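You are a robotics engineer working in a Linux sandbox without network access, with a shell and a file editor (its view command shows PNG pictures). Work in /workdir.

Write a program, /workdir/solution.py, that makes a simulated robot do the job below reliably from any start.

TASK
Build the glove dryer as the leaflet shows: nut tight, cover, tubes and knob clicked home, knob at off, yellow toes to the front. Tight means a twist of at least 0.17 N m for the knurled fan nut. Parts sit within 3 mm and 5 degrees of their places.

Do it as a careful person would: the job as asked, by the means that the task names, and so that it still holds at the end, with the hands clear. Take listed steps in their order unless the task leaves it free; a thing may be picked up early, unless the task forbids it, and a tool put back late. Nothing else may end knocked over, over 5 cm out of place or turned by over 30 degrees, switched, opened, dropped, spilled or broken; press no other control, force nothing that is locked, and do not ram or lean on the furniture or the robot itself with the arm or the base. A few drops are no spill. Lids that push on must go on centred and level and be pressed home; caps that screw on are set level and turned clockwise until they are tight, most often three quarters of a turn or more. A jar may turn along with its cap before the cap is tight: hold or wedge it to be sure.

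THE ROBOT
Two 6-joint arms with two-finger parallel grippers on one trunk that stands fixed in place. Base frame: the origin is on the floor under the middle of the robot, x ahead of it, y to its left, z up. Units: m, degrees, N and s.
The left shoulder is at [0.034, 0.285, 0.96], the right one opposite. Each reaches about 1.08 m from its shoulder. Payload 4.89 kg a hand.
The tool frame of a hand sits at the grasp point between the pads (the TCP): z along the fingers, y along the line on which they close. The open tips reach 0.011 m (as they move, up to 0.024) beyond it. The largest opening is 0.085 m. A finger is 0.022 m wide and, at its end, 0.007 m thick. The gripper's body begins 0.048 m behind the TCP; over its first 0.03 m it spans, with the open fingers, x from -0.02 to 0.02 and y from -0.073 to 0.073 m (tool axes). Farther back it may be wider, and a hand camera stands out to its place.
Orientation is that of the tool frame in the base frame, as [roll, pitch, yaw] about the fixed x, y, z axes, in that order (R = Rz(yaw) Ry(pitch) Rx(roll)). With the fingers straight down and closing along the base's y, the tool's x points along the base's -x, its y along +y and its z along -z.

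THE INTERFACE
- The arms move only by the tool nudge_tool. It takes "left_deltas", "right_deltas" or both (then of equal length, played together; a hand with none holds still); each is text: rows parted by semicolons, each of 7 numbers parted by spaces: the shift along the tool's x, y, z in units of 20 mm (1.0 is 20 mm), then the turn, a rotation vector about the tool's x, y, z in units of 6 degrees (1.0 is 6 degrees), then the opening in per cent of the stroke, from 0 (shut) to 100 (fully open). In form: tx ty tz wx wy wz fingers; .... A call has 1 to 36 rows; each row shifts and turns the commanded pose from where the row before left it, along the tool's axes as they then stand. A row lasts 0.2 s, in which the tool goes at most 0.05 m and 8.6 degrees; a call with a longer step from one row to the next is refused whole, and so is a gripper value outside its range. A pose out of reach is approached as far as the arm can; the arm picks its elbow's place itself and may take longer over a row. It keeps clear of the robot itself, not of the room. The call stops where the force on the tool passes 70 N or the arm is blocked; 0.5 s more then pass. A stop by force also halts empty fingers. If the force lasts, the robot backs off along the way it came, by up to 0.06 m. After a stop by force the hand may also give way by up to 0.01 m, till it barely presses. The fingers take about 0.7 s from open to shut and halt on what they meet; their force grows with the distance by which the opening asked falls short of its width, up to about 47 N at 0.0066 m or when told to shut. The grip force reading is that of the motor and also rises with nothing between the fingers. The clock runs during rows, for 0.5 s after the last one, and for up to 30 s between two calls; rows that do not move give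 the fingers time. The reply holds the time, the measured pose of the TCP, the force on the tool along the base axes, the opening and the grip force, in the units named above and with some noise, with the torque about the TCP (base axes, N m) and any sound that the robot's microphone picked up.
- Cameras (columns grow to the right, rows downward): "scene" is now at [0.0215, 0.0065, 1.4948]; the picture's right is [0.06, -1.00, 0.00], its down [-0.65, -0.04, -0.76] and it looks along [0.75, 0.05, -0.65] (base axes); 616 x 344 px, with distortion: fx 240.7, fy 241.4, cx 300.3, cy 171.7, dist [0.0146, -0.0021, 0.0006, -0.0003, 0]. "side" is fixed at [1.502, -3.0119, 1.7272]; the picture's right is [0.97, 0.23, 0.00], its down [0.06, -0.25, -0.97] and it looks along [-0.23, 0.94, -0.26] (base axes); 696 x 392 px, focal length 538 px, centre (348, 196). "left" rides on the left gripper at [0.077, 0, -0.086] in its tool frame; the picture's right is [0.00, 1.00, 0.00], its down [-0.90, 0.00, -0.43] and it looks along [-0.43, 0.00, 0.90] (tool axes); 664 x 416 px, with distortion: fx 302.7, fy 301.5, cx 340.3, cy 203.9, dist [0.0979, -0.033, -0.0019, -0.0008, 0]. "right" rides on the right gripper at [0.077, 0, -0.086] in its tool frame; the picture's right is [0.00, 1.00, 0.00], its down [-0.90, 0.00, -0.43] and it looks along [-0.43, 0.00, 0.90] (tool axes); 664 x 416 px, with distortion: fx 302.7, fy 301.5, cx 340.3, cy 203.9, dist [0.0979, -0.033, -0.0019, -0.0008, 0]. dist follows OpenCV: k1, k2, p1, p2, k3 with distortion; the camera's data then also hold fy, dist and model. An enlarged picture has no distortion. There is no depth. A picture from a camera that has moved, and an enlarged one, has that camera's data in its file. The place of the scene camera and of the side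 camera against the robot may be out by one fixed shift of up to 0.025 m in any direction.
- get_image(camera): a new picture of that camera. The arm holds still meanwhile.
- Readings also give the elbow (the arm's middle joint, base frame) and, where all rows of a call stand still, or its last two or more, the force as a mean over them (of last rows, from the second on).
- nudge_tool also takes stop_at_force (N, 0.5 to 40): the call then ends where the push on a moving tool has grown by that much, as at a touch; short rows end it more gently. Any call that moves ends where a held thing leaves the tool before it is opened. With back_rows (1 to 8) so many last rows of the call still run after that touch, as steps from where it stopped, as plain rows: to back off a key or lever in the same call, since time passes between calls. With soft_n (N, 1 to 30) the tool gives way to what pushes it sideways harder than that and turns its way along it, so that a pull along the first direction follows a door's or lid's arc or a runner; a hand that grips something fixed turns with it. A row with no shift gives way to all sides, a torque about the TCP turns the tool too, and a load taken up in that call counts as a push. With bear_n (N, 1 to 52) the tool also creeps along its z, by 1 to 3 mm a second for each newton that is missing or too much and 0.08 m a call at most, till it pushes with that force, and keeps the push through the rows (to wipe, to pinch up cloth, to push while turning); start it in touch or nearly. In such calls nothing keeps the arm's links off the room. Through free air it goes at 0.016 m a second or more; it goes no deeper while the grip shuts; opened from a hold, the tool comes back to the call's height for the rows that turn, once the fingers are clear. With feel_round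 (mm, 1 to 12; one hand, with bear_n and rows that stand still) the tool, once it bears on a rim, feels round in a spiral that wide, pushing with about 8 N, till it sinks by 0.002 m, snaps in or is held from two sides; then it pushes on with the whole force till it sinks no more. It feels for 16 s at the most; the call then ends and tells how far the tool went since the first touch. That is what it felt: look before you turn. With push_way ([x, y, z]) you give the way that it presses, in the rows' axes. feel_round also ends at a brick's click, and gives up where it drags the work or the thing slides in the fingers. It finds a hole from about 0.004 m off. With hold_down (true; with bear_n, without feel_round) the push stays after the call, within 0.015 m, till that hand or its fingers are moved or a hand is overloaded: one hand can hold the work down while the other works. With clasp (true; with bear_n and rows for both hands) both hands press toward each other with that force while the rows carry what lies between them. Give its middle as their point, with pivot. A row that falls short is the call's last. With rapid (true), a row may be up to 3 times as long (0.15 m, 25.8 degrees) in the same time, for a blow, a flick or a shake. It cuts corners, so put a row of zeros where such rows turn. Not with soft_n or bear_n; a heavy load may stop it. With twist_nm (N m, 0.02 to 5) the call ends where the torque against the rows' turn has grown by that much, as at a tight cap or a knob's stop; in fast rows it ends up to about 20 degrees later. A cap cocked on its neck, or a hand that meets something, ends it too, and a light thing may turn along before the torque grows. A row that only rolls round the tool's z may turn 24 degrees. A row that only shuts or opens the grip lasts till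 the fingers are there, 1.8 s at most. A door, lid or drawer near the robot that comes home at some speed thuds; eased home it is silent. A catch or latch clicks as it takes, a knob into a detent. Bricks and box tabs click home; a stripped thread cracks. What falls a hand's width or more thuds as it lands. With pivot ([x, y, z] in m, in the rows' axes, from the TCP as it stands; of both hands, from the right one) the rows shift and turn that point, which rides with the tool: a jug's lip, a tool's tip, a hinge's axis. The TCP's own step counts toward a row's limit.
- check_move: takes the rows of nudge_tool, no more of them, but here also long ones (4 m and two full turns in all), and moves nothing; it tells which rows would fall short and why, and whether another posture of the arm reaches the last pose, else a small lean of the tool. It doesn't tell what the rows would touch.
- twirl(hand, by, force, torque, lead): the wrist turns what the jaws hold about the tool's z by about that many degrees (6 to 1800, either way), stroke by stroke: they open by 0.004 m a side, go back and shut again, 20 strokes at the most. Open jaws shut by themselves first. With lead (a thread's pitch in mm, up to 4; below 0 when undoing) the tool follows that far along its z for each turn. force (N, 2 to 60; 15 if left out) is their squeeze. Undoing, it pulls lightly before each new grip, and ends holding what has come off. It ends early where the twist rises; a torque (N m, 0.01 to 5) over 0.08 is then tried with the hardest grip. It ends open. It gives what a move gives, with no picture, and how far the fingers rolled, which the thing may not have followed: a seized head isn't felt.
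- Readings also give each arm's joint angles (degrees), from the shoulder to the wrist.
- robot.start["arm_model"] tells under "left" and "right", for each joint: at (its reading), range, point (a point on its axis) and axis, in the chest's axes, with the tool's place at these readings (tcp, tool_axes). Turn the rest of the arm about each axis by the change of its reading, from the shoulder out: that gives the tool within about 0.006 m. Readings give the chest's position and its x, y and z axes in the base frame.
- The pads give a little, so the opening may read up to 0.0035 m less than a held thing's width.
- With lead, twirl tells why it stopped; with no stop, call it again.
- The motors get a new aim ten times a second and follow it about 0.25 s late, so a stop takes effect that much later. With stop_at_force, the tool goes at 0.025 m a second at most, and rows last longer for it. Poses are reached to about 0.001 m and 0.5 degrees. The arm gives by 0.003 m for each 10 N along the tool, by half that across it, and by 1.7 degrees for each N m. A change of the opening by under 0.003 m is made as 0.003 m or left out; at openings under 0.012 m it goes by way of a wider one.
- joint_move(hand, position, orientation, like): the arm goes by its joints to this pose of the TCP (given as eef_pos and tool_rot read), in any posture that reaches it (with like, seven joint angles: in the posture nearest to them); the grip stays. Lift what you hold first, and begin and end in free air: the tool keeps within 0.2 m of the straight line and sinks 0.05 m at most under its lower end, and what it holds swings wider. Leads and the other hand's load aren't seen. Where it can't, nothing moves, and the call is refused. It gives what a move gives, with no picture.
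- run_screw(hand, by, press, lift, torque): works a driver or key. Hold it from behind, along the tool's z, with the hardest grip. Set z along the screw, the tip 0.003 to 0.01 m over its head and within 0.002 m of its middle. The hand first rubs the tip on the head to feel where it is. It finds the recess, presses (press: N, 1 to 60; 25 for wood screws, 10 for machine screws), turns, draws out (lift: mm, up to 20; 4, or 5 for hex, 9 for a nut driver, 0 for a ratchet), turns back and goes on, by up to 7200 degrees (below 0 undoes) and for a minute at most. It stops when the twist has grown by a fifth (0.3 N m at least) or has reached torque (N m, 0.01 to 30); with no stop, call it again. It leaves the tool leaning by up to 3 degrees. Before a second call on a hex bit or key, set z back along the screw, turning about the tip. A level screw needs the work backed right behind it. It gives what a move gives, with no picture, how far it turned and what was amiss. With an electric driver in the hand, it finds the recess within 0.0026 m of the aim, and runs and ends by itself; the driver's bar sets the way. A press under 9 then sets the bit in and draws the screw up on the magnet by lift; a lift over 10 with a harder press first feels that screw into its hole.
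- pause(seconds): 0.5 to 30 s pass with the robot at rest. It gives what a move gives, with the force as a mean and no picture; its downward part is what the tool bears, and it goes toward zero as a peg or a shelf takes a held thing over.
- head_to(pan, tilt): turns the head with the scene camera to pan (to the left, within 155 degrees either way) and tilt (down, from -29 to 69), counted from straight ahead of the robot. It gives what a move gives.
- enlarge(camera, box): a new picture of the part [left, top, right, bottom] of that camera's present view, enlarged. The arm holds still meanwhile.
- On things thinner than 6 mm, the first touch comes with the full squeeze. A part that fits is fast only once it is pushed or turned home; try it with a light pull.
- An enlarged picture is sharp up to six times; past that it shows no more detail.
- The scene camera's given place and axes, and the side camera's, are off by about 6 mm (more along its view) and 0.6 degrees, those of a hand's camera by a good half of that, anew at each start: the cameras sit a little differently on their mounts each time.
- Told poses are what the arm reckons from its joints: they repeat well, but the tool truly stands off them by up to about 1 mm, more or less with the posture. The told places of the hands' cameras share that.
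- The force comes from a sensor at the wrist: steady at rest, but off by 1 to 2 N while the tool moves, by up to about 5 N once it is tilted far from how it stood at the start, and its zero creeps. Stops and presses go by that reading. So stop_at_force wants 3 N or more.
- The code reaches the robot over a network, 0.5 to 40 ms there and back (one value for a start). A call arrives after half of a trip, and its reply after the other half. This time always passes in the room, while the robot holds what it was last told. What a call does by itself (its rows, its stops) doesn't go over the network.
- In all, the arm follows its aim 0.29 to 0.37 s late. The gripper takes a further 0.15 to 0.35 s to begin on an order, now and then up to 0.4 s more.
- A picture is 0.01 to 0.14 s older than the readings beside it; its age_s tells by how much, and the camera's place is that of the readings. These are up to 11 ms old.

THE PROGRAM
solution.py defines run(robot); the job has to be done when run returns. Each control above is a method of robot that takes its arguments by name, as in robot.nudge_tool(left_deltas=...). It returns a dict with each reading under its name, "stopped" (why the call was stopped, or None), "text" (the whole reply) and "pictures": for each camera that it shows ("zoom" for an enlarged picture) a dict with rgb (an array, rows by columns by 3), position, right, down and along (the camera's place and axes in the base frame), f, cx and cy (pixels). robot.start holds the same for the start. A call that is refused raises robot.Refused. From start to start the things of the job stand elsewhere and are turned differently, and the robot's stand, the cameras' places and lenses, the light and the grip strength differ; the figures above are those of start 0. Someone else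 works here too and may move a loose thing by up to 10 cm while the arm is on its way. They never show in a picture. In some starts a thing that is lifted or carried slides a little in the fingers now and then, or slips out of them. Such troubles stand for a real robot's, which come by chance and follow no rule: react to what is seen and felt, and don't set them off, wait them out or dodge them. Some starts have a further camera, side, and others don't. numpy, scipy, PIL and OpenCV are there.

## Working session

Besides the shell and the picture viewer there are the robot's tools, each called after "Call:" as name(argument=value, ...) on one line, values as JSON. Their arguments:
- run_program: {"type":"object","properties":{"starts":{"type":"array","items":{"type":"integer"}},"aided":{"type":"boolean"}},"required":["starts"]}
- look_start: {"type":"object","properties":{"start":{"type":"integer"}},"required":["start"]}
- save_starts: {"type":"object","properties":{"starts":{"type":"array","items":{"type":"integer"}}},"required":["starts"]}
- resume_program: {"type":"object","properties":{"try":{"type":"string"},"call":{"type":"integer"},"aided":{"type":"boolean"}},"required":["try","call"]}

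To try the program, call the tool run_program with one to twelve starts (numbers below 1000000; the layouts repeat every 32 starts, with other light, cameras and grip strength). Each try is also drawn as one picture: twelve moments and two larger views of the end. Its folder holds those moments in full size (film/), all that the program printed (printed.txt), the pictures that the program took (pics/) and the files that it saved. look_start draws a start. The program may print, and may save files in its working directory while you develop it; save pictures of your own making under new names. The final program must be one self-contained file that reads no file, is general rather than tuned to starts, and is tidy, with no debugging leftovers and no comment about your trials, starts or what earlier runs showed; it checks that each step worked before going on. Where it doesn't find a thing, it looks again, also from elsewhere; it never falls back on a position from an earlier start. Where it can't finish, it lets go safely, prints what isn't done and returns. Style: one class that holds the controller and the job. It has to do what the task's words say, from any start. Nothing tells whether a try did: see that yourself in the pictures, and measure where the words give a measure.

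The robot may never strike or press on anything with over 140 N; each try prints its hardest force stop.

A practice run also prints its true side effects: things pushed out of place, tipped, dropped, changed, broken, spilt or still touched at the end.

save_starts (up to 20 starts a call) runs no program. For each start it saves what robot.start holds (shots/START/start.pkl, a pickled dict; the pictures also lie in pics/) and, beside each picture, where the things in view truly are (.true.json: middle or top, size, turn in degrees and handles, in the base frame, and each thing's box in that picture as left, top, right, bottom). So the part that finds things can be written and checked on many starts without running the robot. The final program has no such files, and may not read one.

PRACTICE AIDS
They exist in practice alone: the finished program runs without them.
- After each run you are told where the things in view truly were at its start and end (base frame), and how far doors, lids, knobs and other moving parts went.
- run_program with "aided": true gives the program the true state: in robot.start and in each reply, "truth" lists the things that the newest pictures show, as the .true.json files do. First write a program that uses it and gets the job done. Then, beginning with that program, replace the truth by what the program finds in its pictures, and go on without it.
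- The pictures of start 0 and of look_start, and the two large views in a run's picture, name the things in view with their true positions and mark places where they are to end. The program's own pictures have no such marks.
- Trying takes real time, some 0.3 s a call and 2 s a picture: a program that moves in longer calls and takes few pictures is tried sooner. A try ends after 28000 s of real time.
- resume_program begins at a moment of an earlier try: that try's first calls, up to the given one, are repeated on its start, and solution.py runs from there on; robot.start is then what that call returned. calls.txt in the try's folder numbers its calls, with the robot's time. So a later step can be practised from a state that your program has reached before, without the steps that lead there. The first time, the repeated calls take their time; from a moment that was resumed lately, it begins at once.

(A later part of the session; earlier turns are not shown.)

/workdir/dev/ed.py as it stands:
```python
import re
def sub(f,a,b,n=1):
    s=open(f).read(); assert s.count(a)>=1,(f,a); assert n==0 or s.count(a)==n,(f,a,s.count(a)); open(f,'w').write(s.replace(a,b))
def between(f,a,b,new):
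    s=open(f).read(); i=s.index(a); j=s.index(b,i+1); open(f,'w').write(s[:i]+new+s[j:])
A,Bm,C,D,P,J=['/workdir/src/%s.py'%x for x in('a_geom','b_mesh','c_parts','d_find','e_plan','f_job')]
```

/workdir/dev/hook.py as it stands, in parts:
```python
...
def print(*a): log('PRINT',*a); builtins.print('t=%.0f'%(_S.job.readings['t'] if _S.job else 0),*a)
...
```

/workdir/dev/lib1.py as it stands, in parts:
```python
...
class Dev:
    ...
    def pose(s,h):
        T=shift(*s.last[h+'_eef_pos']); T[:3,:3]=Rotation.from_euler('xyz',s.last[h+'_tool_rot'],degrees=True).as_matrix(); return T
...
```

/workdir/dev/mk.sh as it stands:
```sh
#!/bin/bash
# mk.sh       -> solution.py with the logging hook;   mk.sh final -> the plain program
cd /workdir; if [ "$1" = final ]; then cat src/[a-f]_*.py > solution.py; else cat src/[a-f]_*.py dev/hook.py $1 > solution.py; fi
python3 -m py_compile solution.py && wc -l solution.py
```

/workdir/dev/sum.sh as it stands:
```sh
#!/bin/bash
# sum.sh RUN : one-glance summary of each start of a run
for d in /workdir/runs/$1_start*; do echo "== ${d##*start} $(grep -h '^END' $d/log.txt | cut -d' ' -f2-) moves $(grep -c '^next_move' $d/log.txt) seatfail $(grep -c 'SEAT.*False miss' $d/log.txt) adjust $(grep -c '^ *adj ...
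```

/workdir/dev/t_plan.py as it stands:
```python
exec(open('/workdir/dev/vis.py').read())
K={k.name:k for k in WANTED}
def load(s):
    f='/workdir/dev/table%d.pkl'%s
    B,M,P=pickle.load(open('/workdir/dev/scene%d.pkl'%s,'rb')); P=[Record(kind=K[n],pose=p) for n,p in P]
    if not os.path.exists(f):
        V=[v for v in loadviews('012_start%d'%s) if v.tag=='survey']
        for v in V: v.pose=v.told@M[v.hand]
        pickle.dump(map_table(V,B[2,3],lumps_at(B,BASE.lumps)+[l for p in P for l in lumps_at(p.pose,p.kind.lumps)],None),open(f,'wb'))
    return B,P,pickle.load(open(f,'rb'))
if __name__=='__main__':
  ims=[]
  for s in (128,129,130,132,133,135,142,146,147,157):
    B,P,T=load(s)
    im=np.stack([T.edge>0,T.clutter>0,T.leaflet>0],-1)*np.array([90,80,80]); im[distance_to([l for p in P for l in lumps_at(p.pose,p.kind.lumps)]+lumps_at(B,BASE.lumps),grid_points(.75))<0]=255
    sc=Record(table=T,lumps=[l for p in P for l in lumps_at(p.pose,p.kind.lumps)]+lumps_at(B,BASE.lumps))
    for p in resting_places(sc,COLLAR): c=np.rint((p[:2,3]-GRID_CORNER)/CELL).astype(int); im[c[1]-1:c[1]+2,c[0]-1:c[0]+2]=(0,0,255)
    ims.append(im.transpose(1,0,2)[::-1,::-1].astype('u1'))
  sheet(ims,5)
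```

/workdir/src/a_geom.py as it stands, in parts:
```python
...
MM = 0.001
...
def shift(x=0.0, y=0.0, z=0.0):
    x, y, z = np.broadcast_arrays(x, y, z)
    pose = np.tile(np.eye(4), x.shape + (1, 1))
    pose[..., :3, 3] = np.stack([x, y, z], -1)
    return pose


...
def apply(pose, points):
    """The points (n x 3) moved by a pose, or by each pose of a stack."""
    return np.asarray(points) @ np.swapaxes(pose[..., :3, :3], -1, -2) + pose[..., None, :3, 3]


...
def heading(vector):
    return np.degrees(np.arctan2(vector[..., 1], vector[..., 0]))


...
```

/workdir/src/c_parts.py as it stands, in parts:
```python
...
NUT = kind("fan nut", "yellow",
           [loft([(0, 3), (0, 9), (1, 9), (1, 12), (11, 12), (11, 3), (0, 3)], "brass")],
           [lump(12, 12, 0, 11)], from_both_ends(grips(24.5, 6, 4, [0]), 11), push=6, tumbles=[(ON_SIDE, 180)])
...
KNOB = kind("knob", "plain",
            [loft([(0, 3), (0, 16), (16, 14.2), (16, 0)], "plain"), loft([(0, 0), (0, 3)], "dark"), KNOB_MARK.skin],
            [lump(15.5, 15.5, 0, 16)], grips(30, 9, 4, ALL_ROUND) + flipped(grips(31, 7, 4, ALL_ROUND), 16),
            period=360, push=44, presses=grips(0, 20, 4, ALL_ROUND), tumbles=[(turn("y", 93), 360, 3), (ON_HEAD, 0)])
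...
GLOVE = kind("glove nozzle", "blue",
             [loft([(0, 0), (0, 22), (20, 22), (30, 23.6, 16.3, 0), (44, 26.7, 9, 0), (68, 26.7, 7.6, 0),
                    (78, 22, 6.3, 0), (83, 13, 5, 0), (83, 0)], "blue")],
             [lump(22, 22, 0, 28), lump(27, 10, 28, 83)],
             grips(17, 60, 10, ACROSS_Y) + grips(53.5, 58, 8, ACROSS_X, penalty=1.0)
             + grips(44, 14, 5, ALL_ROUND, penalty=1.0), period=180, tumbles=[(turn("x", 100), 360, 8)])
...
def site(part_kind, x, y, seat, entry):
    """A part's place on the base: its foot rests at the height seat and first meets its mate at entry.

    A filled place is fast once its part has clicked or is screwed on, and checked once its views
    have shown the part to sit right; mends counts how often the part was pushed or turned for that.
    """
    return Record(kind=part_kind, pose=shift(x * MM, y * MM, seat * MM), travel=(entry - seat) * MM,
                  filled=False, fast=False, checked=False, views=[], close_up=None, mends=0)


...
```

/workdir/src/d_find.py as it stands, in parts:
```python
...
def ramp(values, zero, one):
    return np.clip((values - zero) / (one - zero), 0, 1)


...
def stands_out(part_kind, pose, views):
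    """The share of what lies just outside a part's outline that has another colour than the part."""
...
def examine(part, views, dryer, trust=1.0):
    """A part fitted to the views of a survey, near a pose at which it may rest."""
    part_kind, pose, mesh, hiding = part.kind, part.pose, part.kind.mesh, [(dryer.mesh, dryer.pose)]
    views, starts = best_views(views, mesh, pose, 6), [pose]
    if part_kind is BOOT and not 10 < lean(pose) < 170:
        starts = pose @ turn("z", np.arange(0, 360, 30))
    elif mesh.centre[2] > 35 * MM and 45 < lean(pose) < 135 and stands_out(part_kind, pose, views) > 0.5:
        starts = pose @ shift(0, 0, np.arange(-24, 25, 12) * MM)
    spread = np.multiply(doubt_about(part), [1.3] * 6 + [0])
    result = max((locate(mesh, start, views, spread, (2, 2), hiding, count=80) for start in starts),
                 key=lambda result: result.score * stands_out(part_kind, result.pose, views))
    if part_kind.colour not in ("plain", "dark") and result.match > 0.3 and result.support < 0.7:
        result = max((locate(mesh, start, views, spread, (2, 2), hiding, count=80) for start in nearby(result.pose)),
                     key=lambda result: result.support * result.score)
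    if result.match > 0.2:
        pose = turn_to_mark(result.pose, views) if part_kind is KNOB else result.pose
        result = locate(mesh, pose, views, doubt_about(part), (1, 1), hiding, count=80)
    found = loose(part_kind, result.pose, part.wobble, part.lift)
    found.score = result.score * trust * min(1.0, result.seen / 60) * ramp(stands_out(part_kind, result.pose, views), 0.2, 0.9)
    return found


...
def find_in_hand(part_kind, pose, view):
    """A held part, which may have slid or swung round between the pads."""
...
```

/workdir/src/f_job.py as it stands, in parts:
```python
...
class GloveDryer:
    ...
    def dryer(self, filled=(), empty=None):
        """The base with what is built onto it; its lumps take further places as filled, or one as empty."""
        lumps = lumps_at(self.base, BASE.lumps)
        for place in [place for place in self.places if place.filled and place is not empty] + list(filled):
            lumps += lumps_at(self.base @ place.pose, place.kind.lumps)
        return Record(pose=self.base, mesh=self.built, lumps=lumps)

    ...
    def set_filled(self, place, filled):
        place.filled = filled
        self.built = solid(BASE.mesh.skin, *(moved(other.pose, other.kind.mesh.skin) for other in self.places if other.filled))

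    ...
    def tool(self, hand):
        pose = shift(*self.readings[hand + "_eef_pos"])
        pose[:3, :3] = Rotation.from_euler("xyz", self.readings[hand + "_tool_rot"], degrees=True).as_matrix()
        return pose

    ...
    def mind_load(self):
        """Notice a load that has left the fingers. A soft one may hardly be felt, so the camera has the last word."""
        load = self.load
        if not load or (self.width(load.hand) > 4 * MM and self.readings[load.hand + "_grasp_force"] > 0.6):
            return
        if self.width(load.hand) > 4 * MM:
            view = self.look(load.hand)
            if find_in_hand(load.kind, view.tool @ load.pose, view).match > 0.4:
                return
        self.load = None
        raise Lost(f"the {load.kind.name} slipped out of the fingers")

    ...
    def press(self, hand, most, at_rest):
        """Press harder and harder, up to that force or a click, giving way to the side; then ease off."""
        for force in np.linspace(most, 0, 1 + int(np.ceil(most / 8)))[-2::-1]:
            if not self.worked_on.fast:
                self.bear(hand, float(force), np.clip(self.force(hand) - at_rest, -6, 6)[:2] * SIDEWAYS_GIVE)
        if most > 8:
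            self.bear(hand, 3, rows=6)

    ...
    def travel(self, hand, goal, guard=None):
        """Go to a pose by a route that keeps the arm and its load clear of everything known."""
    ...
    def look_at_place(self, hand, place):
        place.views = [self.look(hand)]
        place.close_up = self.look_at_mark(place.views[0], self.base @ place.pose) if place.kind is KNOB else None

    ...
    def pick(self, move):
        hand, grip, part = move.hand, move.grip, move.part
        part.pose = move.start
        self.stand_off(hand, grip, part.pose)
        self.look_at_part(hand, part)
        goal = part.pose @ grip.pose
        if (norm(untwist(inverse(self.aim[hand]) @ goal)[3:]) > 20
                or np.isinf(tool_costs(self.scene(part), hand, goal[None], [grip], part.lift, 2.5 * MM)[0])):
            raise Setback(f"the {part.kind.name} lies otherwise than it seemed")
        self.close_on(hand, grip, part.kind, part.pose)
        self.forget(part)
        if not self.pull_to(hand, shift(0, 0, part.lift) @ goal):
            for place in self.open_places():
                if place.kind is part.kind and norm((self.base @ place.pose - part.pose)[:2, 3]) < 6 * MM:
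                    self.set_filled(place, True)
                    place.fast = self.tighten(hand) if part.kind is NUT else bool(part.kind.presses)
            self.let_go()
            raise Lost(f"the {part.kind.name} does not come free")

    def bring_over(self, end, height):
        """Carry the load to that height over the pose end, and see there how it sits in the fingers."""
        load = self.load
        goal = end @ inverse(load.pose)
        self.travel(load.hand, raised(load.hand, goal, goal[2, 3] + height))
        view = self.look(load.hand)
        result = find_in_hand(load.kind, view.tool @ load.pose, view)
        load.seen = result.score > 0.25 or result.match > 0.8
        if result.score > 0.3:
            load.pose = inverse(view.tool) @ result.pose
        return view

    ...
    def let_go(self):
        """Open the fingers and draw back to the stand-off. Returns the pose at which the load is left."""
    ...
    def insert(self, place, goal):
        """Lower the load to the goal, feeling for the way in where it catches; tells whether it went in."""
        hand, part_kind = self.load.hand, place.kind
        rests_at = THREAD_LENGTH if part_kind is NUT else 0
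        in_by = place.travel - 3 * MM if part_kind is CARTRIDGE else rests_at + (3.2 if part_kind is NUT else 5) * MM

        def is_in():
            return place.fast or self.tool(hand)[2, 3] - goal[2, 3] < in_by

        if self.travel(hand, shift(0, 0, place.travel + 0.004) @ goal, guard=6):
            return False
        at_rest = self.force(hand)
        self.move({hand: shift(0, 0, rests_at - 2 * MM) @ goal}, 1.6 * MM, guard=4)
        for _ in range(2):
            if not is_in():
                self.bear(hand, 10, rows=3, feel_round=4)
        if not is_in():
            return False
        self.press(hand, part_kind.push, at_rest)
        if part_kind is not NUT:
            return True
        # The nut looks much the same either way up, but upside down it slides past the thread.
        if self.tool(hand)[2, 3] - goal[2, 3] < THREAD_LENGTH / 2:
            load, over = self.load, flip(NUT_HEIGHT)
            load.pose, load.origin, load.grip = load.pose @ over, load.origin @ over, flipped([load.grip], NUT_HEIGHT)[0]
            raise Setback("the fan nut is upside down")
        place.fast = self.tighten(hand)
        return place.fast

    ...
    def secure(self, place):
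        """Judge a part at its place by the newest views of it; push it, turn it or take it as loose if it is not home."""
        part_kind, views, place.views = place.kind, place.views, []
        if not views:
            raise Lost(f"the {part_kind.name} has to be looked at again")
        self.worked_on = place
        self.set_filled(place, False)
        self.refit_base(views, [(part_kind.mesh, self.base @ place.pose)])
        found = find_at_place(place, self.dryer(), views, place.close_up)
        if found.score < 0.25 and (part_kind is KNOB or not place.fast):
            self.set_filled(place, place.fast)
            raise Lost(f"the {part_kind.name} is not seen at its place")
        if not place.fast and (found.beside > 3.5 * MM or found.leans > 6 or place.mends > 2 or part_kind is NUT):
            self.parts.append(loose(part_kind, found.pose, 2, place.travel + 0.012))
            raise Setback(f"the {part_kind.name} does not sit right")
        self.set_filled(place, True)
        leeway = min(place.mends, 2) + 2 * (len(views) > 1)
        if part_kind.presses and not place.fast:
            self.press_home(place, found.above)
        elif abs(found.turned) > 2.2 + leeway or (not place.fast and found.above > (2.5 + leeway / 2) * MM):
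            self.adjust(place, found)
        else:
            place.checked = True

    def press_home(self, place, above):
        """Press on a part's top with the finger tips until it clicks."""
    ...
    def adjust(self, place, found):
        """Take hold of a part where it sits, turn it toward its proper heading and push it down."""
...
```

```bash
cd /workdir && python3 - <<'E'
exec(open('/workdir/dev/ed.py').read())
sub(D,'''    found.score = result.score * trust * min(1.0, result.seen / 60) * ramp(stands_out(part_kind, result.pose, views), 0.2, 0.9)
''','''    lowest = apply(result.pose, mesh.corners)[:, 2].min() - dryer.pose[2, 3]
    found.score = (result.score * trust * min(1.0, result.seen / 60) * ramp(lowest, -12 * MM, -5 * MM)
                   * ramp(stands_out(part_kind, result.pose, views), 0.2, 0.9))
''')
sub(J,'''            if find_in_hand(load.kind, view.tool @ load.pose, view).match > 0.4:
                return
''','''            result = find_in_hand(load.kind, view.tool @ load.pose, view)
            if result.match > 0.4 or result.score > 0.25:
                return
''')
sub(J,'''        leeway = min(place.mends, 2) + 2 * (len(views) > 1)
        if part_kind.presses and not place.fast:
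            self.press_home(place, found.above)
        elif abs(found.turned) > 2.2 + leeway or (not place.fast and found.above > (2.5 + leeway / 2) * MM):
            self.adjust(place, found)
''','''        # One view tells less about a part's height than the hand has felt, and little about a glove nozzle's heading.
        if len(views) == 1:
            may_turn, may_rise = 6 if part_kind is GLOVE else 2.2, 12 if place.felt_home else 3
        else:
            may_turn, may_rise = 4.2 if part_kind is KNOB else 3.3, 3.5
        leeway = min(place.mends, 2)
        if part_kind.presses and not place.fast:
            self.press_home(place, found.above)
        elif abs(found.turned) > may_turn + leeway or (not place.fast and found.above > (may_rise + leeway / 2) * MM):
            self.adjust(place, found)
''')
sub(J,'''        self.press(hand, part_kind.push, at_rest)
        if part_kind is not NUT:
            return True
''','''        self.press(hand, part_kind.push, at_rest)
        place.felt_home = part_kind.push <= 10 and self.tool(hand)[2, 3] - goal[2, 3] < 2.5 * MM
        if part_kind is not NUT:
            return True
''')
sub(J,'''        self.set_filled(place, True)
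        self.let_go()
        self.look_at_place(hand, place)
        place.mends = 0
''','''        self.set_filled(place, True)
        self.let_go()
        self.look_at_place(hand, place)
        place.mends = 0
''')
sub(J,'''        if self.travel(hand, shift(0, 0, place.travel + 0.004) @ goal, guard=6):
            return False
''','''        place.felt_home = False
        if self.travel(hand, shift(0, 0, place.travel + 0.004) @ goal, guard=6):
            return False
''')
sub(C,'''filled=False, fast=False, checked=False, views=[], close_up=None, mends=0)''','''filled=False, felt_home=False, fast=False, checked=False, views=[], close_up=None, mends=0)''')
sub(C,'''    A filled place is fast once its part has clicked or is screwed on, and checked once its views
    have shown the part to sit right; mends counts how often the part was pushed or turned for that.
''','''    A filled place is felt_home if its part slid all the way down under a light push, fast once the part
    has clicked or is screwed on, and checked once its views have shown the part to sit right;
    mends counts how often the part was pushed or turned for that.
''')
E
grep -h "SEAT" runs/01[89]*/log.txt | sed 's/^ *//' | awk '{print}' | python3 -c "
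import sys,re,collections,numpy as np
R=collections.defaultdict(list)
for l in sys.stdin:
    m=re.match(r'SEAT (.*) (True|False) miss \[(.*)\]',l)
    if m.group(2)=='True': R[m.group(1)].append([float(x) for x in m.group(3).split()])
for k,v in R.items():
    v=np.array(v); print(k,len(v),'z mean %.1f sd %.1f min %.1f max %.1f'%(v[:,2].mean(),v[:,2].std(),v[:,2].min(),v[:,2].max()),'xy max %.1f'%np.hypot(v[:,0],v[:,1]).max())
"; grep -h "mind_load\|slipped" runs/019*/log.txt | head -12
```

```text
fan 18 z mean 0.7 sd 0.4 min 0.1 max 1.5 xy max 2.1
fan nut 17 z mean 1.2 sd 1.1 min -0.2 max 4.1 xy max 1.5
filter 17 z mean 0.4 sd 0.5 min -0.6 max 1.2 xy max 1.7
cover 16 z mean 0.3 sd 0.3 min -0.4 max 0.9 xy max 1.2
cartridge 16 z mean 0.8 sd 0.5 min 0.1 max 1.6 xy max 3.6
knob 16 z mean -1.8 sd 2.1 min -5.3 max 0.8 xy max 1.8
collar 64 z mean -0.8 sd 1.0 min -3.4 max 1.2 xy max 2.9
long tube 32 z mean 0.0 sd 2.1 min -9.5 max 3.8 xy max 6.1
short tube 32 z mean 0.1 sd 2.7 min -7.1 max 11.8 xy max 3.7
glove nozzle 32 z mean 0.5 sd 0.5 min -0.4 max 2.0 xy max 6.3
boot nozzle 32 z mean 0.4 sd 0.7 min -2.7 max 2.0 xy max 2.5
PRINT trying again, as the collar slipped out of the fingers
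PRINT trying again, as the short tube slipped out of the fingers
PRINT trying again, as the cover slipped out of the fingers
PRINT trying again, as the collar slipped out of the fingers
PRINT trying again, as the collar slipped out of the fingers
PRINT trying again, as the fan nut slipped out of the fingers
PRINT trying again, as the fan nut slipped out of the fingers
PRINT trying again, as the fan nut slipped out of the fingers
PRINT trying again, as the long tube slipped out of the fingers
PRINT trying again, as the boot nozzle slipped out of the fingers
```

```bash
cd /workdir && grep -h -B2 "PRINT trying again, as the collar slipped" runs/01[89]*/log.txt | grep find_in_hand | cut -c1-120; dev/mk.sh; timeout 550 python3 dev/t_job.py 128 2>&1 | tail -5
```

```text
  find_in_hand() = fit(sup 0.05 match 0.00 seen 181 vals [ 0.2 -0.   0.2 -0.  -0.  -0.  -0.8]) 
    find_in_hand() = fit(sup 0.05 match 0.00 seen 164 vals [ 0.1  0.2  0.1  0.  -0.   0.  -0.1]) 
    find_in_hand() = fit(sup 0.12 match 0.21 seen 174 vals [ 0.6  0.1  1.2  0.   0.2 -0.  -0.3]) 
    find_in_hand() = fit(sup 0.53 match 0.36 seen 166 vals [ 1.1 -0.9  0.2 -0.   0.2  0.  -0.3]) 
2110 solution.py
128 moves 23 t 22 coll~ w48 L0:0>0:0, coll~ w48 L0:0>0:0, long~ w36 L40:1>50:2, shor~ w36 L0:0>0:0, boot~ w43 L0:0>0:0
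```

Call:
run_program(starts=[220,203,192,193,195,196,211,221,197,198], aided=true)

```text
start 220: the program ran to its end; ended at 1243 s after 699 calls; force stops 0; side effects: none; picture: runs/020_start220/film.png
truly, at the start (base frame, m): glove dryer base middle [0.856, -0.193, 0.787], turned -93.0 degrees; fan middle [0.857, 0.005, 0.749], turned -171.0 degrees; air filter middle [0.75, 0.42, 0.759], turned -84.0 degrees; scent cartridge middle [0.796, 0.036, 0.76], turned 90.0 degrees; seal collar middle [0.873, 0.333, 0.746], turned -125.0 degrees; boot nozzle middle [0.68, 0.174, 0.77], turned -124.0 degrees; seal collar middle [1.096, 0.328, 0.746], turned -158.0 degrees; boot nozzle middle [0.671, -0.473, 0.77], turned -83.0 degrees; seal collar middle [0.778, 0.234, 0.746], turned -41.0 degrees; glove nozzle middle [0.785, 0.324, 0.781], turned 100.0 degrees; seal collar middle [0.943, 0.167, 0.746], turned -50.0 degrees; glove nozzle middle [0.693, -0.391, 0.781], turned -87.0 degrees; knurled fan nut middle [0.798, 0.086, 0.745], turned -176.0 degrees; fan cover middle [0.679, -0.294, 0.77], turned 119.0 degrees; timer knob middle [0.703, -0.043, 0.748], turned -51.0 degrees; long air tube middle [1.003, 0.295, 0.81], turned 177.0 degrees
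truly, at the end (base frame, m): glove dryer base middle [0.856, -0.192, 0.787], turned -93.0 degrees; fan middle [0.856, -0.192, 0.814], turned -68.0 degrees; air filter middle [0.856, -0.192, 0.82], turned -171.0 degrees; scent cartridge middle [0.928, -0.195, 0.822], turned 88.0 degrees; seal collar middle [0.906, -0.289, 0.807], turned -142.0 degrees; boot nozzle middle [0.891, -0.289, 0.963], turned -92.0 degrees; seal collar middle [0.798, -0.299, 0.807], turned 134.0 degrees; boot nozzle middle [0.9, -0.1, 0.963], turned -93.0 degrees; seal collar middle [0.915, -0.101, 0.807], turned -158.0 degrees; glove nozzle middle [0.798, -0.299, 0.915], turned -92.0 degrees; seal collar middle [0.809, -0.081, 0.807], turned -78.0 degrees; glove nozzle middle [0.809, -0.08, 0.915], turned 88.0 degrees; knurled fan nut middle [0.856, -0.192, 0.828], turned 97.0 degrees; fan cover middle [0.856, -0.192, 0.832], turned 131.0 degrees; timer knob middle [0.788, -0.189, 0.809], turned -90.0 degrees; long air tube middle [0.906, -0.29, 0.883], turned 132.0 degrees
t=627 trying again, as the collar sits awkwardly in the fingers
t=736 trying again, as the collar sits awkwardly in the fingers
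t=739 trying again, as the collar slipped out of the fingers
t=1243 the glove dryer is built

start 203: the program ran to its end; ended at 1213 s after 633 calls; force stops 0; side effects: none; picture: runs/020_start203/film.png
truly, at the start (base frame, m): glove dryer base middle [0.854, -0.208, 0.787], turned -91.0 degrees; air filter middle [0.873, 0.296, 0.759], turned -17.0 degrees; scent cartridge middle [0.873, 0.01, 0.76], turned 62.0 degrees; seal collar middle [0.673, 0.189, 0.746], turned -177.0 degrees; boot nozzle middle [0.696, 0.445, 0.77], turned -134.0 degrees; seal collar middle [1.077, 0.407, 0.746], turned 159.0 degrees; boot nozzle middle [0.839, -0.408, 0.77], turned -83.0 degrees; seal collar middle [0.749, 0.344, 0.746], turned -44.0 degrees; glove nozzle middle [0.803, 0.103, 0.781], turned 43.0 degrees; seal collar middle [0.679, 0.087, 0.746], turned 173.0 degrees; glove nozzle middle [0.714, -0.446, 0.781], turned -109.0 degrees; knurled fan nut middle [0.748, 0.017, 0.745], turned -28.0 degrees; fan cover middle [0.681, -0.257, 0.77], turned -171.0 degrees; timer knob middle [0.705, -0.09, 0.748], turned -48.0 degrees; long air tube middle [0.976, 0.221, 0.758], turned -166.0 degrees; long air tube middle [0.877, -0.461, 0.758], turned -106.0 degrees
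truly, at the end (base frame, m): glove dryer base middle [0.851, -0.206, 0.787], turned -90.0 degrees; air filter middle [0.851, -0.206, 0.82], turned -16.0 degrees; scent cartridge middle [0.924, -0.206, 0.821], turned 89.0 degrees; seal collar middle [0.798, -0.316, 0.807], turned 173.0 degrees; boot nozzle middle [0.89, -0.111, 0.963], turned -90.0 degrees; seal collar middle [0.798, -0.096, 0.807], turned 69.0 degrees; boot nozzle middle [0.891, -0.302, 0.963], turned -91.0 degrees; seal collar middle [0.905, -0.302, 0.807], turned -12.0 degrees; glove nozzle middle [0.799, -0.316, 0.915], turned -91.0 degrees; seal collar middle [0.906, -0.112, 0.807], turned 142.0 degrees; glove nozzle middle [0.799, -0.096, 0.915], turned -90.0 degrees; knurled fan nut middle [0.851, -0.206, 0.828], turned -67.0 degrees; fan cover middle [0.851, -0.206, 0.832], turned -171.0 degrees; timer knob middle [0.783, -0.206, 0.809], turned -89.0 degrees; long air tube middle [0.906, -0.111, 0.883], turned 150.0 degrees; long air tube middle [0.906, -0.301, 0.883], turned 179.0 degrees
t=545 trying again, as the collar slipped out of the fingers
t=1085 trying again, as the boot nozzle slipped out of the fingers
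t=1213 the glove dryer is built

start 192: the program ran to its end; ended at 1070 s after 689 calls; force stops 0; side effects: dryer glove1 on the floor; picture: runs/020_start192/film.png
truly, at the start (base frame, m): glove dryer base middle [0.881, -0.188, 0.787], turned -90.0 degrees; fan middle [0.661, 0.283, 0.749], turned -28.0 degrees; air filter middle [0.728, 0.401, 0.759], turned 95.0 degrees; scent cartridge middle [0.857, 0.11, 0.76], turned -65.0 degrees; seal collar middle [0.646, 0.467, 0.746], turned -117.0 degrees; boot nozzle middle [0.748, 0.219, 0.77], turned 150.0 degrees; seal collar middle [0.918, 0.093, 0.746], turned 14.0 degrees; boot nozzle middle [0.814, -0.444, 0.77], turned 122.0 degrees; seal collar middle [0.748, 0.113, 0.746], turned 139.0 degrees; glove nozzle middle [0.837, 0.019, 0.781], turned 79.0 degrees; seal collar middle [0.815, 0.326, 0.746], turned -125.0 degrees; glove nozzle middle [0.72, -0.428, 0.781], turned -69.0 degrees; knurled fan nut middle [0.713, -0.015, 0.745], turned 147.0 degrees; fan cover middle [0.73, -0.287, 0.77], turned -179.0 degrees; timer knob middle [0.733, -0.19, 0.748], turned -44.0 degrees; long air tube middle [0.988, 0.259, 0.758], turned -174.0 degrees
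truly, at the end (base frame, m): glove dryer base middle [0.881, -0.188, 0.787], turned -90.0 degrees; fan middle [0.88, -0.188, 0.814], turned -72.0 degrees; air filter middle [0.88, -0.188, 0.82], turned 48.0 degrees; scent cartridge middle [0.954, -0.189, 0.821], turned -90.0 degrees; seal collar middle [0.936, -0.283, 0.807], turned -177.0 degrees; boot nozzle middle [0.748, 0.219, 0.77], turned 150.0 degrees; seal collar middle [0.829, -0.078, 0.807], turned -1.0 degrees; boot nozzle middle [0.814, -0.444, 0.77], turned 122.0 degrees; seal collar middle [0.936, -0.093, 0.807], turned 138.0 degrees; glove nozzle middle [0.829, -0.078, 0.915], turned -91.0 degrees; seal collar middle [0.828, -0.298, 0.807], turned -168.0 degrees; glove nozzle middle [0.703, -0.807, 0.016], turned 124.0 degrees; knurled fan nut middle [0.881, -0.188, 0.828], turned 123.0 degrees; fan cover middle [0.881, -0.188, 0.832], turned -176.0 degrees; timer knob middle [0.813, -0.188, 0.809], turned -88.0 degrees; long air tube middle [0.936, -0.283, 0.883], turned 135.0 degrees
t=884 trying again, as the glove nozzle slipped out of the fingers
t=992 trying again, as no glove nozzle is in sight
t=1070 trying again, as no glove nozzle is in sight
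t=1070 stopped, as DEV: enough sweeps; not done: glove nozzle, boot nozzle, boot nozzle

start 193: the program ran to its end; ended at 1055 s after 539 calls; force stops 0; side effects: none; picture: runs/020_start193/film.png
truly, at the start (base frame, m): glove dryer base middle [0.89, -0.078, 0.787], turned -89.0 degrees; fan middle [0.887, 0.139, 0.749], turned -4.0 degrees; air filter middle [0.763, 0.454, 0.759], turned 170.0 degrees; scent cartridge middle [0.667, 0.157, 0.76], turned 35.0 degrees; seal collar middle [0.881, 0.244, 0.746], turned -80.0 degrees; boot nozzle middle [0.712, 0.327, 0.77], turned -62.0 degrees; seal collar middle [0.871, 0.452, 0.746], turned -74.0 degrees; boot nozzle middle [0.759, -0.291, 0.77], turned 94.0 degrees; seal collar middle [0.747, 0.237, 0.746], turned -28.0 degrees; glove nozzle middle [0.996, 0.177, 0.781], turned 113.0 degrees; seal collar middle [1.035, 0.303, 0.746], turned -140.0 degrees; glove nozzle middle [0.675, -0.366, 0.781], turned 109.0 degrees; knurled fan nut middle [0.688, 0.056, 0.745], turned -165.0 degrees; fan cover middle [0.736, -0.207, 0.77], turned -178.0 degrees; timer knob middle [0.736, 0.044, 0.748], turned -90.0 degrees; long air tube middle [0.959, 0.369, 0.758], turned -167.0 degrees
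truly, at the end (base frame, m): glove dryer base middle [0.889, -0.078, 0.787], turned -89.0 degrees; fan middle [0.89, -0.078, 0.814], turned 85.0 degrees; air filter middle [0.89, -0.078, 0.82], turned 126.0 degrees; scent cartridge middle [0.962, -0.077, 0.821], turned 91.0 degrees; seal collar middle [0.943, 0.017, 0.807], turned -121.0 degrees; boot nozzle middle [0.928, 0.018, 0.963], turned -89.0 degrees; seal collar middle [0.839, -0.189, 0.807], turned -134.0 degrees; boot nozzle middle [0.929, -0.172, 0.963], turned -89.0 degrees; seal collar middle [0.945, -0.172, 0.807], turned -87.0 degrees; glove nozzle middle [0.836, 0.032, 0.915], turned 90.0 degrees; seal collar middle [0.835, 0.031, 0.807], turned -151.0 degrees; glove nozzle middle [0.838, -0.189, 0.915], turned -89.0 degrees; knurled fan nut middle [0.889, -0.078, 0.828], turned 172.0 degrees; fan cover middle [0.889, -0.078, 0.832], turned 63.0 degrees; timer knob middle [0.821, -0.079, 0.809], turned -92.0 degrees; long air tube middle [0.945, -0.172, 0.883], turned 149.0 degrees
t=354 trying again, as the fingers did not close on the cover as they should
t=1046 the glove dryer is built

start 195: the program ran to its end; ended at 1256 s after 729 calls; force stops 0; side effects: none; picture: runs/020_start195/film.png
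truly, at the start (base frame, m): glove dryer base middle [0.87, -0.175, 0.787], turned -90.0 degrees; fan middle [0.665, 0.092, 0.749], turned -61.0 degrees; air filter middle [0.786, 0.43, 0.759], turned 17.0 degrees; scent cartridge middle [0.723, -0.173, 0.76], turned -60.0 degrees; seal collar middle [0.662, 0.232, 0.746], turned 124.0 degrees; boot nozzle middle [0.724, 0.351, 0.77], turned -95.0 degrees; seal collar middle [0.819, 0.056, 0.746], turned 4.0 degrees; boot nozzle middle [0.864, -0.42, 0.77], turned 73.0 degrees; seal collar middle [0.755, 0.243, 0.746], turned -114.0 degrees; glove nozzle middle [0.744, 0.06, 0.781], turned -117.0 degrees; seal collar middle [0.859, 0.164, 0.746], turned -37.0 degrees; glove nozzle middle [0.698, -0.36, 0.781], turned 160.0 degrees; knurled fan nut middle [0.671, -0.023, 0.745], turned -166.0 degrees; fan cover middle [0.669, -0.275, 0.77], turned 168.0 degrees; timer knob middle [0.665, -0.175, 0.748], turned 11.0 degrees; long air tube middle [0.959, 0.341, 0.758], turned -135.0 degrees
truly, at the end (base frame, m): glove dryer base middle [0.87, -0.176, 0.787], turned -90.0 degrees; fan middle [0.87, -0.176, 0.814], turned -60.0 degrees; air filter middle [0.869, -0.176, 0.82], turned 146.0 degrees; scent cartridge middle [0.943, -0.175, 0.821], turned -90.0 degrees; seal collar middle [0.925, -0.081, 0.807], turned 79.0 degrees; boot nozzle middle [0.91, -0.271, 0.963], turned -90.0 degrees; seal collar middle [0.925, -0.271, 0.807], turned 49.0 degrees; boot nozzle middle [0.91, -0.081, 0.963], turned -91.0 degrees; seal collar middle [0.818, -0.066, 0.807], turned -143.0 degrees; glove nozzle middle [0.818, -0.286, 0.915], turned 90.0 degrees; seal collar middle [0.818, -0.286, 0.807], turned 105.0 degrees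; glove nozzle middle [0.818, -0.066, 0.915], turned -90.0 degrees; knurled fan nut middle [0.87, -0.176, 0.828], turned 61.0 degrees; fan cover middle [0.87, -0.176, 0.832], turned -176.0 degrees; timer knob middle [0.802, -0.176, 0.809], turned -90.0 degrees; long air tube middle [0.925, -0.271, 0.883], turned 168.0 degrees
t=106 trying again, as the fan nut slipped out of the fingers
t=158 trying again, as the fan nut is upside down
t=530 trying again, as the cartridge slipped out of the fingers
t=1111 trying again, as the boot nozzle slipped out of the fingers
t=1177 trying again, as the boot nozzle lies otherwise than it seemed
t=1256 the glove dryer is built

start 196: the program ran to its end; ended at 1130 s after 664 calls; force stops 0; side effects: none; picture: runs/020_start196/film.png
truly, at the start (base frame, m): glove dryer base middle [0.909, -0.157, 0.787], turned -98.0 degrees; fan middle [0.871, 0.06, 0.749], turned 8.0 degrees; air filter middle [0.829, 0.322, 0.759], turned -45.0 degrees; scent cartridge middle [0.876, 0.131, 0.76], turned 121.0 degrees; seal collar middle [0.814, 0.43, 0.746], turned -12.0 degrees; boot nozzle middle [0.942, 0.359, 0.77], turned 163.0 degrees; seal collar middle [0.669, 0.346, 0.746], turned 83.0 degrees; boot nozzle middle [0.788, -0.433, 0.77], turned -101.0 degrees; seal collar middle [0.685, 0.117, 0.746], turned -60.0 degrees; glove nozzle middle [1.044, 0.147, 0.781], turned -118.0 degrees; seal collar middle [0.8, 0.126, 0.746], turned -83.0 degrees; glove nozzle middle [0.696, -0.448, 0.781], turned 134.0 degrees; knurled fan nut middle [0.732, 0.046, 0.745], turned 160.0 degrees; fan cover middle [0.718, -0.228, 0.77], turned 80.0 degrees; timer knob middle [0.747, -0.007, 0.748], turned -72.0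 degrees; long air tube middle [1.07, 0.344, 0.758], turned 85.0 degrees
truly, at the end (base frame, m): glove dryer base middle [0.909, -0.158, 0.787], turned -98.0 degrees; fan middle [0.91, -0.158, 0.814], turned 45.0 degrees; air filter middle [0.909, -0.157, 0.82], turned -82.0 degrees; scent cartridge middle [0.981, -0.168, 0.821], turned 81.0 degrees; seal collar middle [0.842, -0.26, 0.807], turned -68.0 degrees; boot nozzle middle [0.935, -0.258, 0.963], turned -98.0 degrees; seal collar middle [0.977, -0.071, 0.807], turned 60.0 degrees; boot nozzle middle [0.961, -0.069, 0.963], turned -99.0 degrees; seal collar middle [0.95, -0.259, 0.807], turned -98.0 degrees; glove nozzle middle [0.872, -0.042, 0.915], turned -98.0 degrees; seal collar middle [0.872, -0.042, 0.807], turned -91.0 degrees; glove nozzle middle [0.843, -0.259, 0.915], turned -98.0 degrees; knurled fan nut middle [0.909, -0.158, 0.828], turned 129.0 degrees; fan cover middle [0.909, -0.158, 0.832], turned -23.0 degrees; timer knob middle [0.842, -0.149, 0.809], turned -99.0 degrees; long air tube middle [0.95, -0.26, 0.883], turned 175.0 degrees
t=341 trying again, as the fingers did not close on the cover as they should
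t=620 trying again, as the collar slipped out of the fingers
t=887 trying again, as the arm met something
t=1129 the glove dryer is built

start 211: the program ran to its end; ended at 1076 s after 527 calls; force stops 0; side effects: none; picture: runs/020_start211/film.png
truly, at the start (base frame, m): glove dryer base middle [0.888, -0.187, 0.787], turned -86.0 degrees; fan middle [0.745, 0.218, 0.749], turned -130.0 degrees; air filter middle [0.772, 0.367, 0.759], turned -142.0 degrees; scent cartridge middle [0.765, -0.408, 0.76], turned -79.0 degrees; seal collar middle [0.686, 0.393, 0.746], turned -79.0 degrees; boot nozzle middle [0.863, 0.398, 0.77], turned -7.0 degrees; seal collar middle [0.725, 0.121, 0.746], turned 180.0 degrees; boot nozzle middle [0.848, -0.438, 0.77], turned 173.0 degrees; seal collar middle [0.885, 0.264, 0.746], turned 3.0 degrees; glove nozzle middle [0.666, 0.195, 0.781], turned -69.0 degrees; seal collar middle [0.686, -0.187, 0.746], turned -3.0 degrees; glove nozzle middle [0.681, -0.373, 0.781], turned -163.0 degrees; knurled fan nut middle [0.644, -0.044, 0.745], turned 164.0 degrees; fan cover middle [0.719, -0.288, 0.77], turned 174.0 degrees; timer knob middle [0.712, -0.118, 0.748], turned -93.0 degrees; long air tube middle [0.949, 0.269, 0.758], turned -176.0 degrees
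truly, at the end (base frame, m): glove dryer base middle [0.887, -0.187, 0.787], turned -86.0 degrees; fan middle [0.886, -0.187, 0.814], turned 178.0 degrees; air filter middle [0.887, -0.187, 0.82], turned 162.0 degrees; scent cartridge middle [0.96, -0.181, 0.821], turned -85.0 degrees; seal collar middle [0.827, -0.081, 0.807], turned -152.0 degrees; boot nozzle middle [0.934, -0.279, 0.963], turned -86.0 degrees; seal collar middle [0.949, -0.278, 0.807], turned -161.0 degrees; boot nozzle middle [0.921, -0.089, 0.963], turned -86.0 degrees; seal collar middle [0.844, -0.3, 0.807], turned -39.0 degrees; glove nozzle middle [0.844, -0.301, 0.915], turned 95.0 degrees; seal collar middle [0.935, -0.089, 0.807], turned -14.0 degrees; glove nozzle middle [0.828, -0.081, 0.915], turned -86.0 degrees; knurled fan nut middle [0.887, -0.187, 0.828], turned 143.0 degrees; fan cover middle [0.887, -0.187, 0.832], turned 178.0 degrees; timer knob middle [0.819, -0.192, 0.809], turned -87.0 degrees; long air tube middle [0.949, -0.278, 0.883], turned 138.0 degrees
t=1075 the glove dryer is built

start 221: the program ran to its end; ended at 1078 s after 532 calls; force stops 0; side effects: none; picture: runs/020_start221/film.png
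truly, at the start (base frame, m): glove dryer base middle [0.937, -0.21, 0.787], turned 177.0 degrees; fan middle [0.832, 0.026, 0.749], turned 108.0 degrees; air filter middle [0.654, 0.143, 0.759], turned 103.0 degrees; scent cartridge middle [0.725, -0.253, 0.76], turned 4.0 degrees; seal collar middle [0.685, 0.415, 0.746], turned -81.0 degrees; boot nozzle middle [0.818, 0.367, 0.77], turned -58.0 degrees; seal collar middle [1.009, 0.341, 0.746], turned -161.0 degrees; boot nozzle middle [0.667, -0.432, 0.77], turned 15.0 degrees; seal collar middle [0.958, 0.424, 0.746], turned 155.0 degrees; glove nozzle middle [0.756, 0.202, 0.781], turned -74.0 degrees; seal collar middle [0.659, 0.287, 0.746], turned -38.0 degrees; glove nozzle middle [0.848, -0.411, 0.781], turned 92.0 degrees; knurled fan nut middle [0.72, 0.06, 0.745], turned 47.0 degrees; fan cover middle [0.672, -0.324, 0.77], turned -175.0 degrees; timer knob middle [0.721, -0.055, 0.748], turned -77.0 degrees; long air tube middle [0.968, 0.185, 0.758], turned -95.0 degrees
truly, at the end (base frame, m): glove dryer base middle [0.936, -0.211, 0.787], turned 177.0 degrees; fan middle [0.936, -0.211, 0.814], turned 105.0 degrees; air filter middle [0.936, -0.211, 0.82], turned 86.0 degrees; scent cartridge middle [0.933, -0.283, 0.821], turned -3.0 degrees; seal collar middle [1.029, -0.27, 0.807], turned -156.0 degrees; boot nozzle middle [0.84, -0.245, 0.963], turned 177.0 degrees; seal collar middle [0.829, -0.153, 0.807], turned 166.0 degrees; boot nozzle middle [1.029, -0.255, 0.963], turned 178.0 degrees; seal collar middle [0.839, -0.26, 0.807], turned 32.0 degrees; glove nozzle middle [1.048, -0.164, 0.915], turned 177.0 degrees; seal collar middle [1.049, -0.165, 0.807], turned -135.0 degrees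; glove nozzle middle [0.828, -0.153, 0.915], turned 177.0 degrees; knurled fan nut middle [0.936, -0.211, 0.828], turned 20.0 degrees; fan cover middle [0.936, -0.211, 0.832], turned -163.0 degrees; timer knob middle [0.94, -0.143, 0.809], turned 178.0 degrees; long air tube middle [1.028, -0.27, 0.883], turned -123.0 degrees
t=1073 the glove dryer is built

start 197: the program ran to its end; ended at 1203 s after 596 calls; force stops 0; side effects: none; picture: runs/020_start197/film.png
truly, at the start (base frame, m): glove dryer base middle [0.892, -0.157, 0.787], turned -93.0 degrees; fan middle [0.994, 0.052, 0.749], turned 65.0 degrees; air filter middle [0.717, 0.269, 0.759], turned -19.0 degrees; scent cartridge middle [0.83, 0.044, 0.76], turned 25.0 degrees; seal collar middle [0.632, 0.39, 0.746], turned -108.0 degrees; boot nozzle middle [0.722, 0.139, 0.77], turned 51.0 degrees; seal collar middle [0.834, 0.111, 0.746], turned -97.0 degrees; boot nozzle middle [0.697, -0.181, 0.77], turned 58.0 degrees; seal collar middle [1.012, 0.161, 0.746], turned 16.0 degrees; glove nozzle middle [0.879, 0.395, 0.781], turned 124.0 degrees; seal collar middle [0.909, 0.052, 0.746], turned 80.0 degrees; glove nozzle middle [0.78, -0.411, 0.781], turned 168.0 degrees; knurled fan nut middle [0.674, -0.002, 0.745], turned 103.0 degrees; fan cover middle [0.712, -0.327, 0.77], turned 166.0 degrees; timer knob middle [0.662, -0.104, 0.748], turned -39.0 degrees; long air tube middle [0.863, 0.303, 0.81], turned -179.0 degrees
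truly, at the end (base frame, m): glove dryer base middle [0.89, -0.157, 0.787], turned -92.0 degrees; fan middle [0.89, -0.156, 0.814], turned 76.0 degrees; air filter middle [0.89, -0.157, 0.82], turned -52.0 degrees; scent cartridge middle [0.964, -0.16, 0.821], turned 87.0 degrees; seal collar middle [0.941, -0.254, 0.807], turned -123.0 degrees; boot nozzle middle [0.926, -0.254, 0.963], turned -92.0 degrees; seal collar middle [0.949, -0.065, 0.807], turned -114.0 degrees; boot nozzle middle [0.935, -0.064, 0.963], turned -93.0 degrees; seal collar middle [0.833, -0.265, 0.807], turned -18.0 degrees; glove nozzle middle [0.834, -0.265, 0.915], turned -93.0 degrees; seal collar middle [0.843, -0.045, 0.807], turned 139.0 degrees; glove nozzle middle [0.843, -0.045, 0.915], turned -92.0 degrees; knurled fan nut middle [0.89, -0.157, 0.828], turned 63.0 degrees; fan cover middle [0.89, -0.157, 0.832], turned 179.0 degrees; timer knob middle [0.822, -0.154, 0.809], turned -93.0 degrees; long air tube middle [0.949, -0.064, 0.883], turned 148.0 degrees
t=1027 trying again, as the boot nozzle slipped out of the fingers
t=1194 the glove dryer is built

start 198: the program ran to its end; ended at 1090 s after 623 calls; force stops 0; side effects: none; picture: runs/020_start198/film.png
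truly, at the start (base frame, m): glove dryer base middle [0.887, -0.176, 0.787], turned 74.0 degrees; fan middle [0.66, 0.034, 0.749], turned -130.0 degrees; air filter middle [0.745, 0.413, 0.759], turned -6.0 degrees; scent cartridge middle [0.713, -0.251, 0.76], turned 22.0 degrees; seal collar middle [0.651, 0.279, 0.746], turned -99.0 degrees; boot nozzle middle [1.006, 0.42, 0.77], turned -155.0 degrees; seal collar middle [0.879, 0.128, 0.746], turned 1.0 degrees; boot nozzle middle [0.891, -0.448, 0.77], turned 164.0 degrees; seal collar middle [0.679, 0.19, 0.746], turned -147.0 degrees; glove nozzle middle [0.684, 0.111, 0.781], turned 94.0 degrees; seal collar middle [1.0, 0.181, 0.746], turned -84.0 degrees; glove nozzle middle [0.693, -0.445, 0.781], turned -59.0 degrees; knurled fan nut middle [0.71, -0.038, 0.745], turned -178.0 degrees; fan cover middle [0.69, -0.325, 0.77], turned -111.0 degrees; timer knob middle [0.718, -0.18, 0.748], turned -85.0 degrees; long air tube middle [0.867, 0.343, 0.758], turned -108.0 degrees
truly, at the end (base frame, m): glove dryer base middle [0.94, -0.231, 0.787], turned 72.0 degrees; fan middle [0.939, -0.231, 0.814], turned -147.0 degrees; air filter middle [0.939, -0.23, 0.82], turned -99.0 degrees; scent cartridge middle [0.871, -0.208, 0.821], turned 72.0 degrees; seal collar middle [0.917, -0.123, 0.807], turned -146.0 degrees; boot nozzle middle [0.872, -0.308, 0.963], turned 73.0 degrees; seal collar middle [0.955, -0.352, 0.807], turned -48.0 degrees; boot nozzle middle [0.931, -0.128, 0.963], turned 72.0 degrees; seal collar middle [1.023, -0.142, 0.807], turned -76.0 degrees; glove nozzle middle [1.023, -0.142, 0.915], turned 72.0 degrees; seal collar middle [0.858, -0.304, 0.807], turned -87.0 degrees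; glove nozzle middle [0.955, -0.351, 0.915], turned 72.0 degrees; knurled fan nut middle [0.94, -0.231, 0.828], turned 156.0 degrees; fan cover middle [0.94, -0.231, 0.832], turned -115.0 degrees; timer knob middle [1.004, -0.252, 0.809], turned 72.0 degrees; long air tube middle [0.858, -0.304, 0.883], turned 130.0 degrees
t=79 trying again, as the base is not where it was
t=697 trying again, as the short tube slipped out of the fingers
t=1090 the glove dryer is built
```

```bash
cd /workdir; dev/sum.sh 020; grep -n "PRINT" runs/020_start192/log.txt; n=$(grep -n "PRINT" runs/020_start192/log.txt | head -1 | cut -d: -f1); sed -n "$((n-22)),$((n+3))p" runs/020_start192/log.txt | cut -c1-260
```

```text
== 192 t 1070 calls 689 views 292 cpu 110 real 1849 MB 229 moves 20 seatfail 0 adjust 0 presshome 0 feel 3 thud 2
== 193 t 1055 calls 539 views 167 cpu 69 real 1769 MB 227 moves 20 seatfail 0 adjust 0 presshome 0 feel 8 thud 0
== 195 t 1256 calls 729 views 248 cpu 98 real 2052 MB 229 moves 28 seatfail 0 adjust 0 presshome 1 feel 4 thud 1
== 196 t 1129 calls 664 views 237 cpu 88 real 1944 MB 229 moves 23 seatfail 0 adjust 0 presshome 1 feel 5 thud 0
== 197 t 1203 calls 596 views 175 cpu 83 real 2104 MB 229 moves 23 seatfail 0 adjust 1 presshome 0 feel 11 thud 1
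== 198 t 1090 calls 623 views 206 cpu 79 real 1856 MB 229 moves 23 seatfail 0 adjust 0 presshome 0 feel 6 thud 1
== 203 t 1213 calls 633 views 207 cpu 107 real 2080 MB 229 moves 24 seatfail 0 adjust 0 presshome 0 feel 6 thud 1
== 211 t 1075 calls 527 views 140 cpu 64 real 1908 MB 229 moves 22 seatfail 0 adjust 0 presshome 0 feel 7 thud 0
== 220 t 1243 calls 699 views 217 cpu 94 real 2178 MB 229 moves 24 seatfail 1 adjust 2 presshome 1 feel 7 thud 0
== 221 t 1078 calls 532 views 141 cpu 68 real 1750 MB 229 moves 22 seatfail 0 adjust 1 presshome 0 feel 1 thud 0
746:PRINT trying again, as the glove nozzle slipped out of the fingers
841:PRINT trying again, as no glove nozzle is in sight
896:PRINT trying again, as no glove nozzle is in sight
899:PRINT stopped, as DEV: enough sweeps; not done: glove nozzle, boot nozzle, boot nozzle
secure([short tube <-0.1100 -0.0520 0.0730 l0 h0>])
  base [view95] fit(sup 0.62 match 0.64 seen 149 vals [ 0.2 -0.   0.   0.  -0.  -0.   0. ]) est-true [ 1.  -0.  -0.1] yaw -0.0
  find_at_place() = fit(sup 0.75 match 0.83 seen 100 vals [ 0.   0.1  0.4 -0.1 -0.4  0.   0.3] beside 0.1 above 0.4 lean 0.4 turned 0.0) 
    AT short tube [95] truth-
next_move([4]) = MOVE(glove nozzle right <0.7212 -0.4284 0.7399 l0 h-69> tool<0.7212 -0.4284 0.8143 l180 h111> w17 -> <0.8301 -0.0780 0.8729 l0 h90> tool<0.8301 -0.0780 0.9473 l180 h-90> cost 2.6 site) 
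pick(MOVE(glove nozzle right <0.7212 -0.4284 0.7399 l0 h-69> tool<0.7212 -0.4284 0.8143 l180 h111> w17 -> <0.8301 -0.0780 0.8729 l0 h90> tool<0.8301 -0.0780 0.9473 l180 h-90> cost 2.6 site))
  park(left)
    plan_route() = route(room 36 cost 0.71 ) 
    #415 t873  L15 <0.4193 0.4494 1.1198 l180 h180> w49.6/50.0 g0 F[1 0 0]  
  plan_route() = route(room 34 cost 0.44 ) 
  #416 t875  R10 <0.7218 -0.4286 0.8736 l180 h111> w31.6/31.0 g0 F[-1  0  0]  
  look_at_part(right, [glove nozzle <0.7212 -0.4284 0.7399 l0 h-69>])
    see [view96] fit(sup 0.74 match 0.90 seen 103 vals [ 0.   0.2  0.   0.  -0.   0.7  1.2])
    now [glove nozzle <0.7212 -0.4282 0.7399 l0 h-68>] est-true [ 1.2 -0.2  0.4] yaw 0.6
  #418 t876  R1 <0.7213 -0.4290 0.8515 l180 h112> w31.6/31.0 g0 F[-1  0  0]  
  #419 t878  R8 <0.7218 -0.4289 0.8136 l180 h112> w31.6/31.0 g0 F[0 0 0] {'stop_at_force': 6} 
  #420 t880  R3 <0.7218 -0.4289 0.8136 l180 h112> w17.3/0.0 g45 F[0 0 0]  
  #421 t882  R5 <0.7216 -0.4288 0.8280 l180 h112> w17.3/0.0 g45 F[-1  1 -1] {'stop_at_force': 8} 
install([glove nozzle <-0.1100 -0.0520 0.1330 l0 h0>], <0.8301 -0.0780 0.8729 l0 h90>)
  bring_over(<0.8301 -0.0780 0.8729 l0 h90>, 0.055)
    plan_route() = route(room 15 cost 0.61 <0.7213 -0.4284 0.9599 l180 h112> <0.8301 -0.0772 1.0016 l180 h-90>) 
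    #422 t884  R6 <0.7208 -0.4289 0.9594 l180 h112> w0.0/0.0 g36 F[0 0 0]  STOP stopped in row 6 (right hand): the held thing left the tool; the commanded pose is now the measured one heard: thud
PRINT trying again, as the glove nozzle slipped out of the fingers
free_hands()
  #423 t886  R5 <0.7210 -0.4288 1.0094 l180 h112> w0.0/0.0 g36 F[-1  0 -1] {'stop_at_force': 15}  heard: thud
survey()
```

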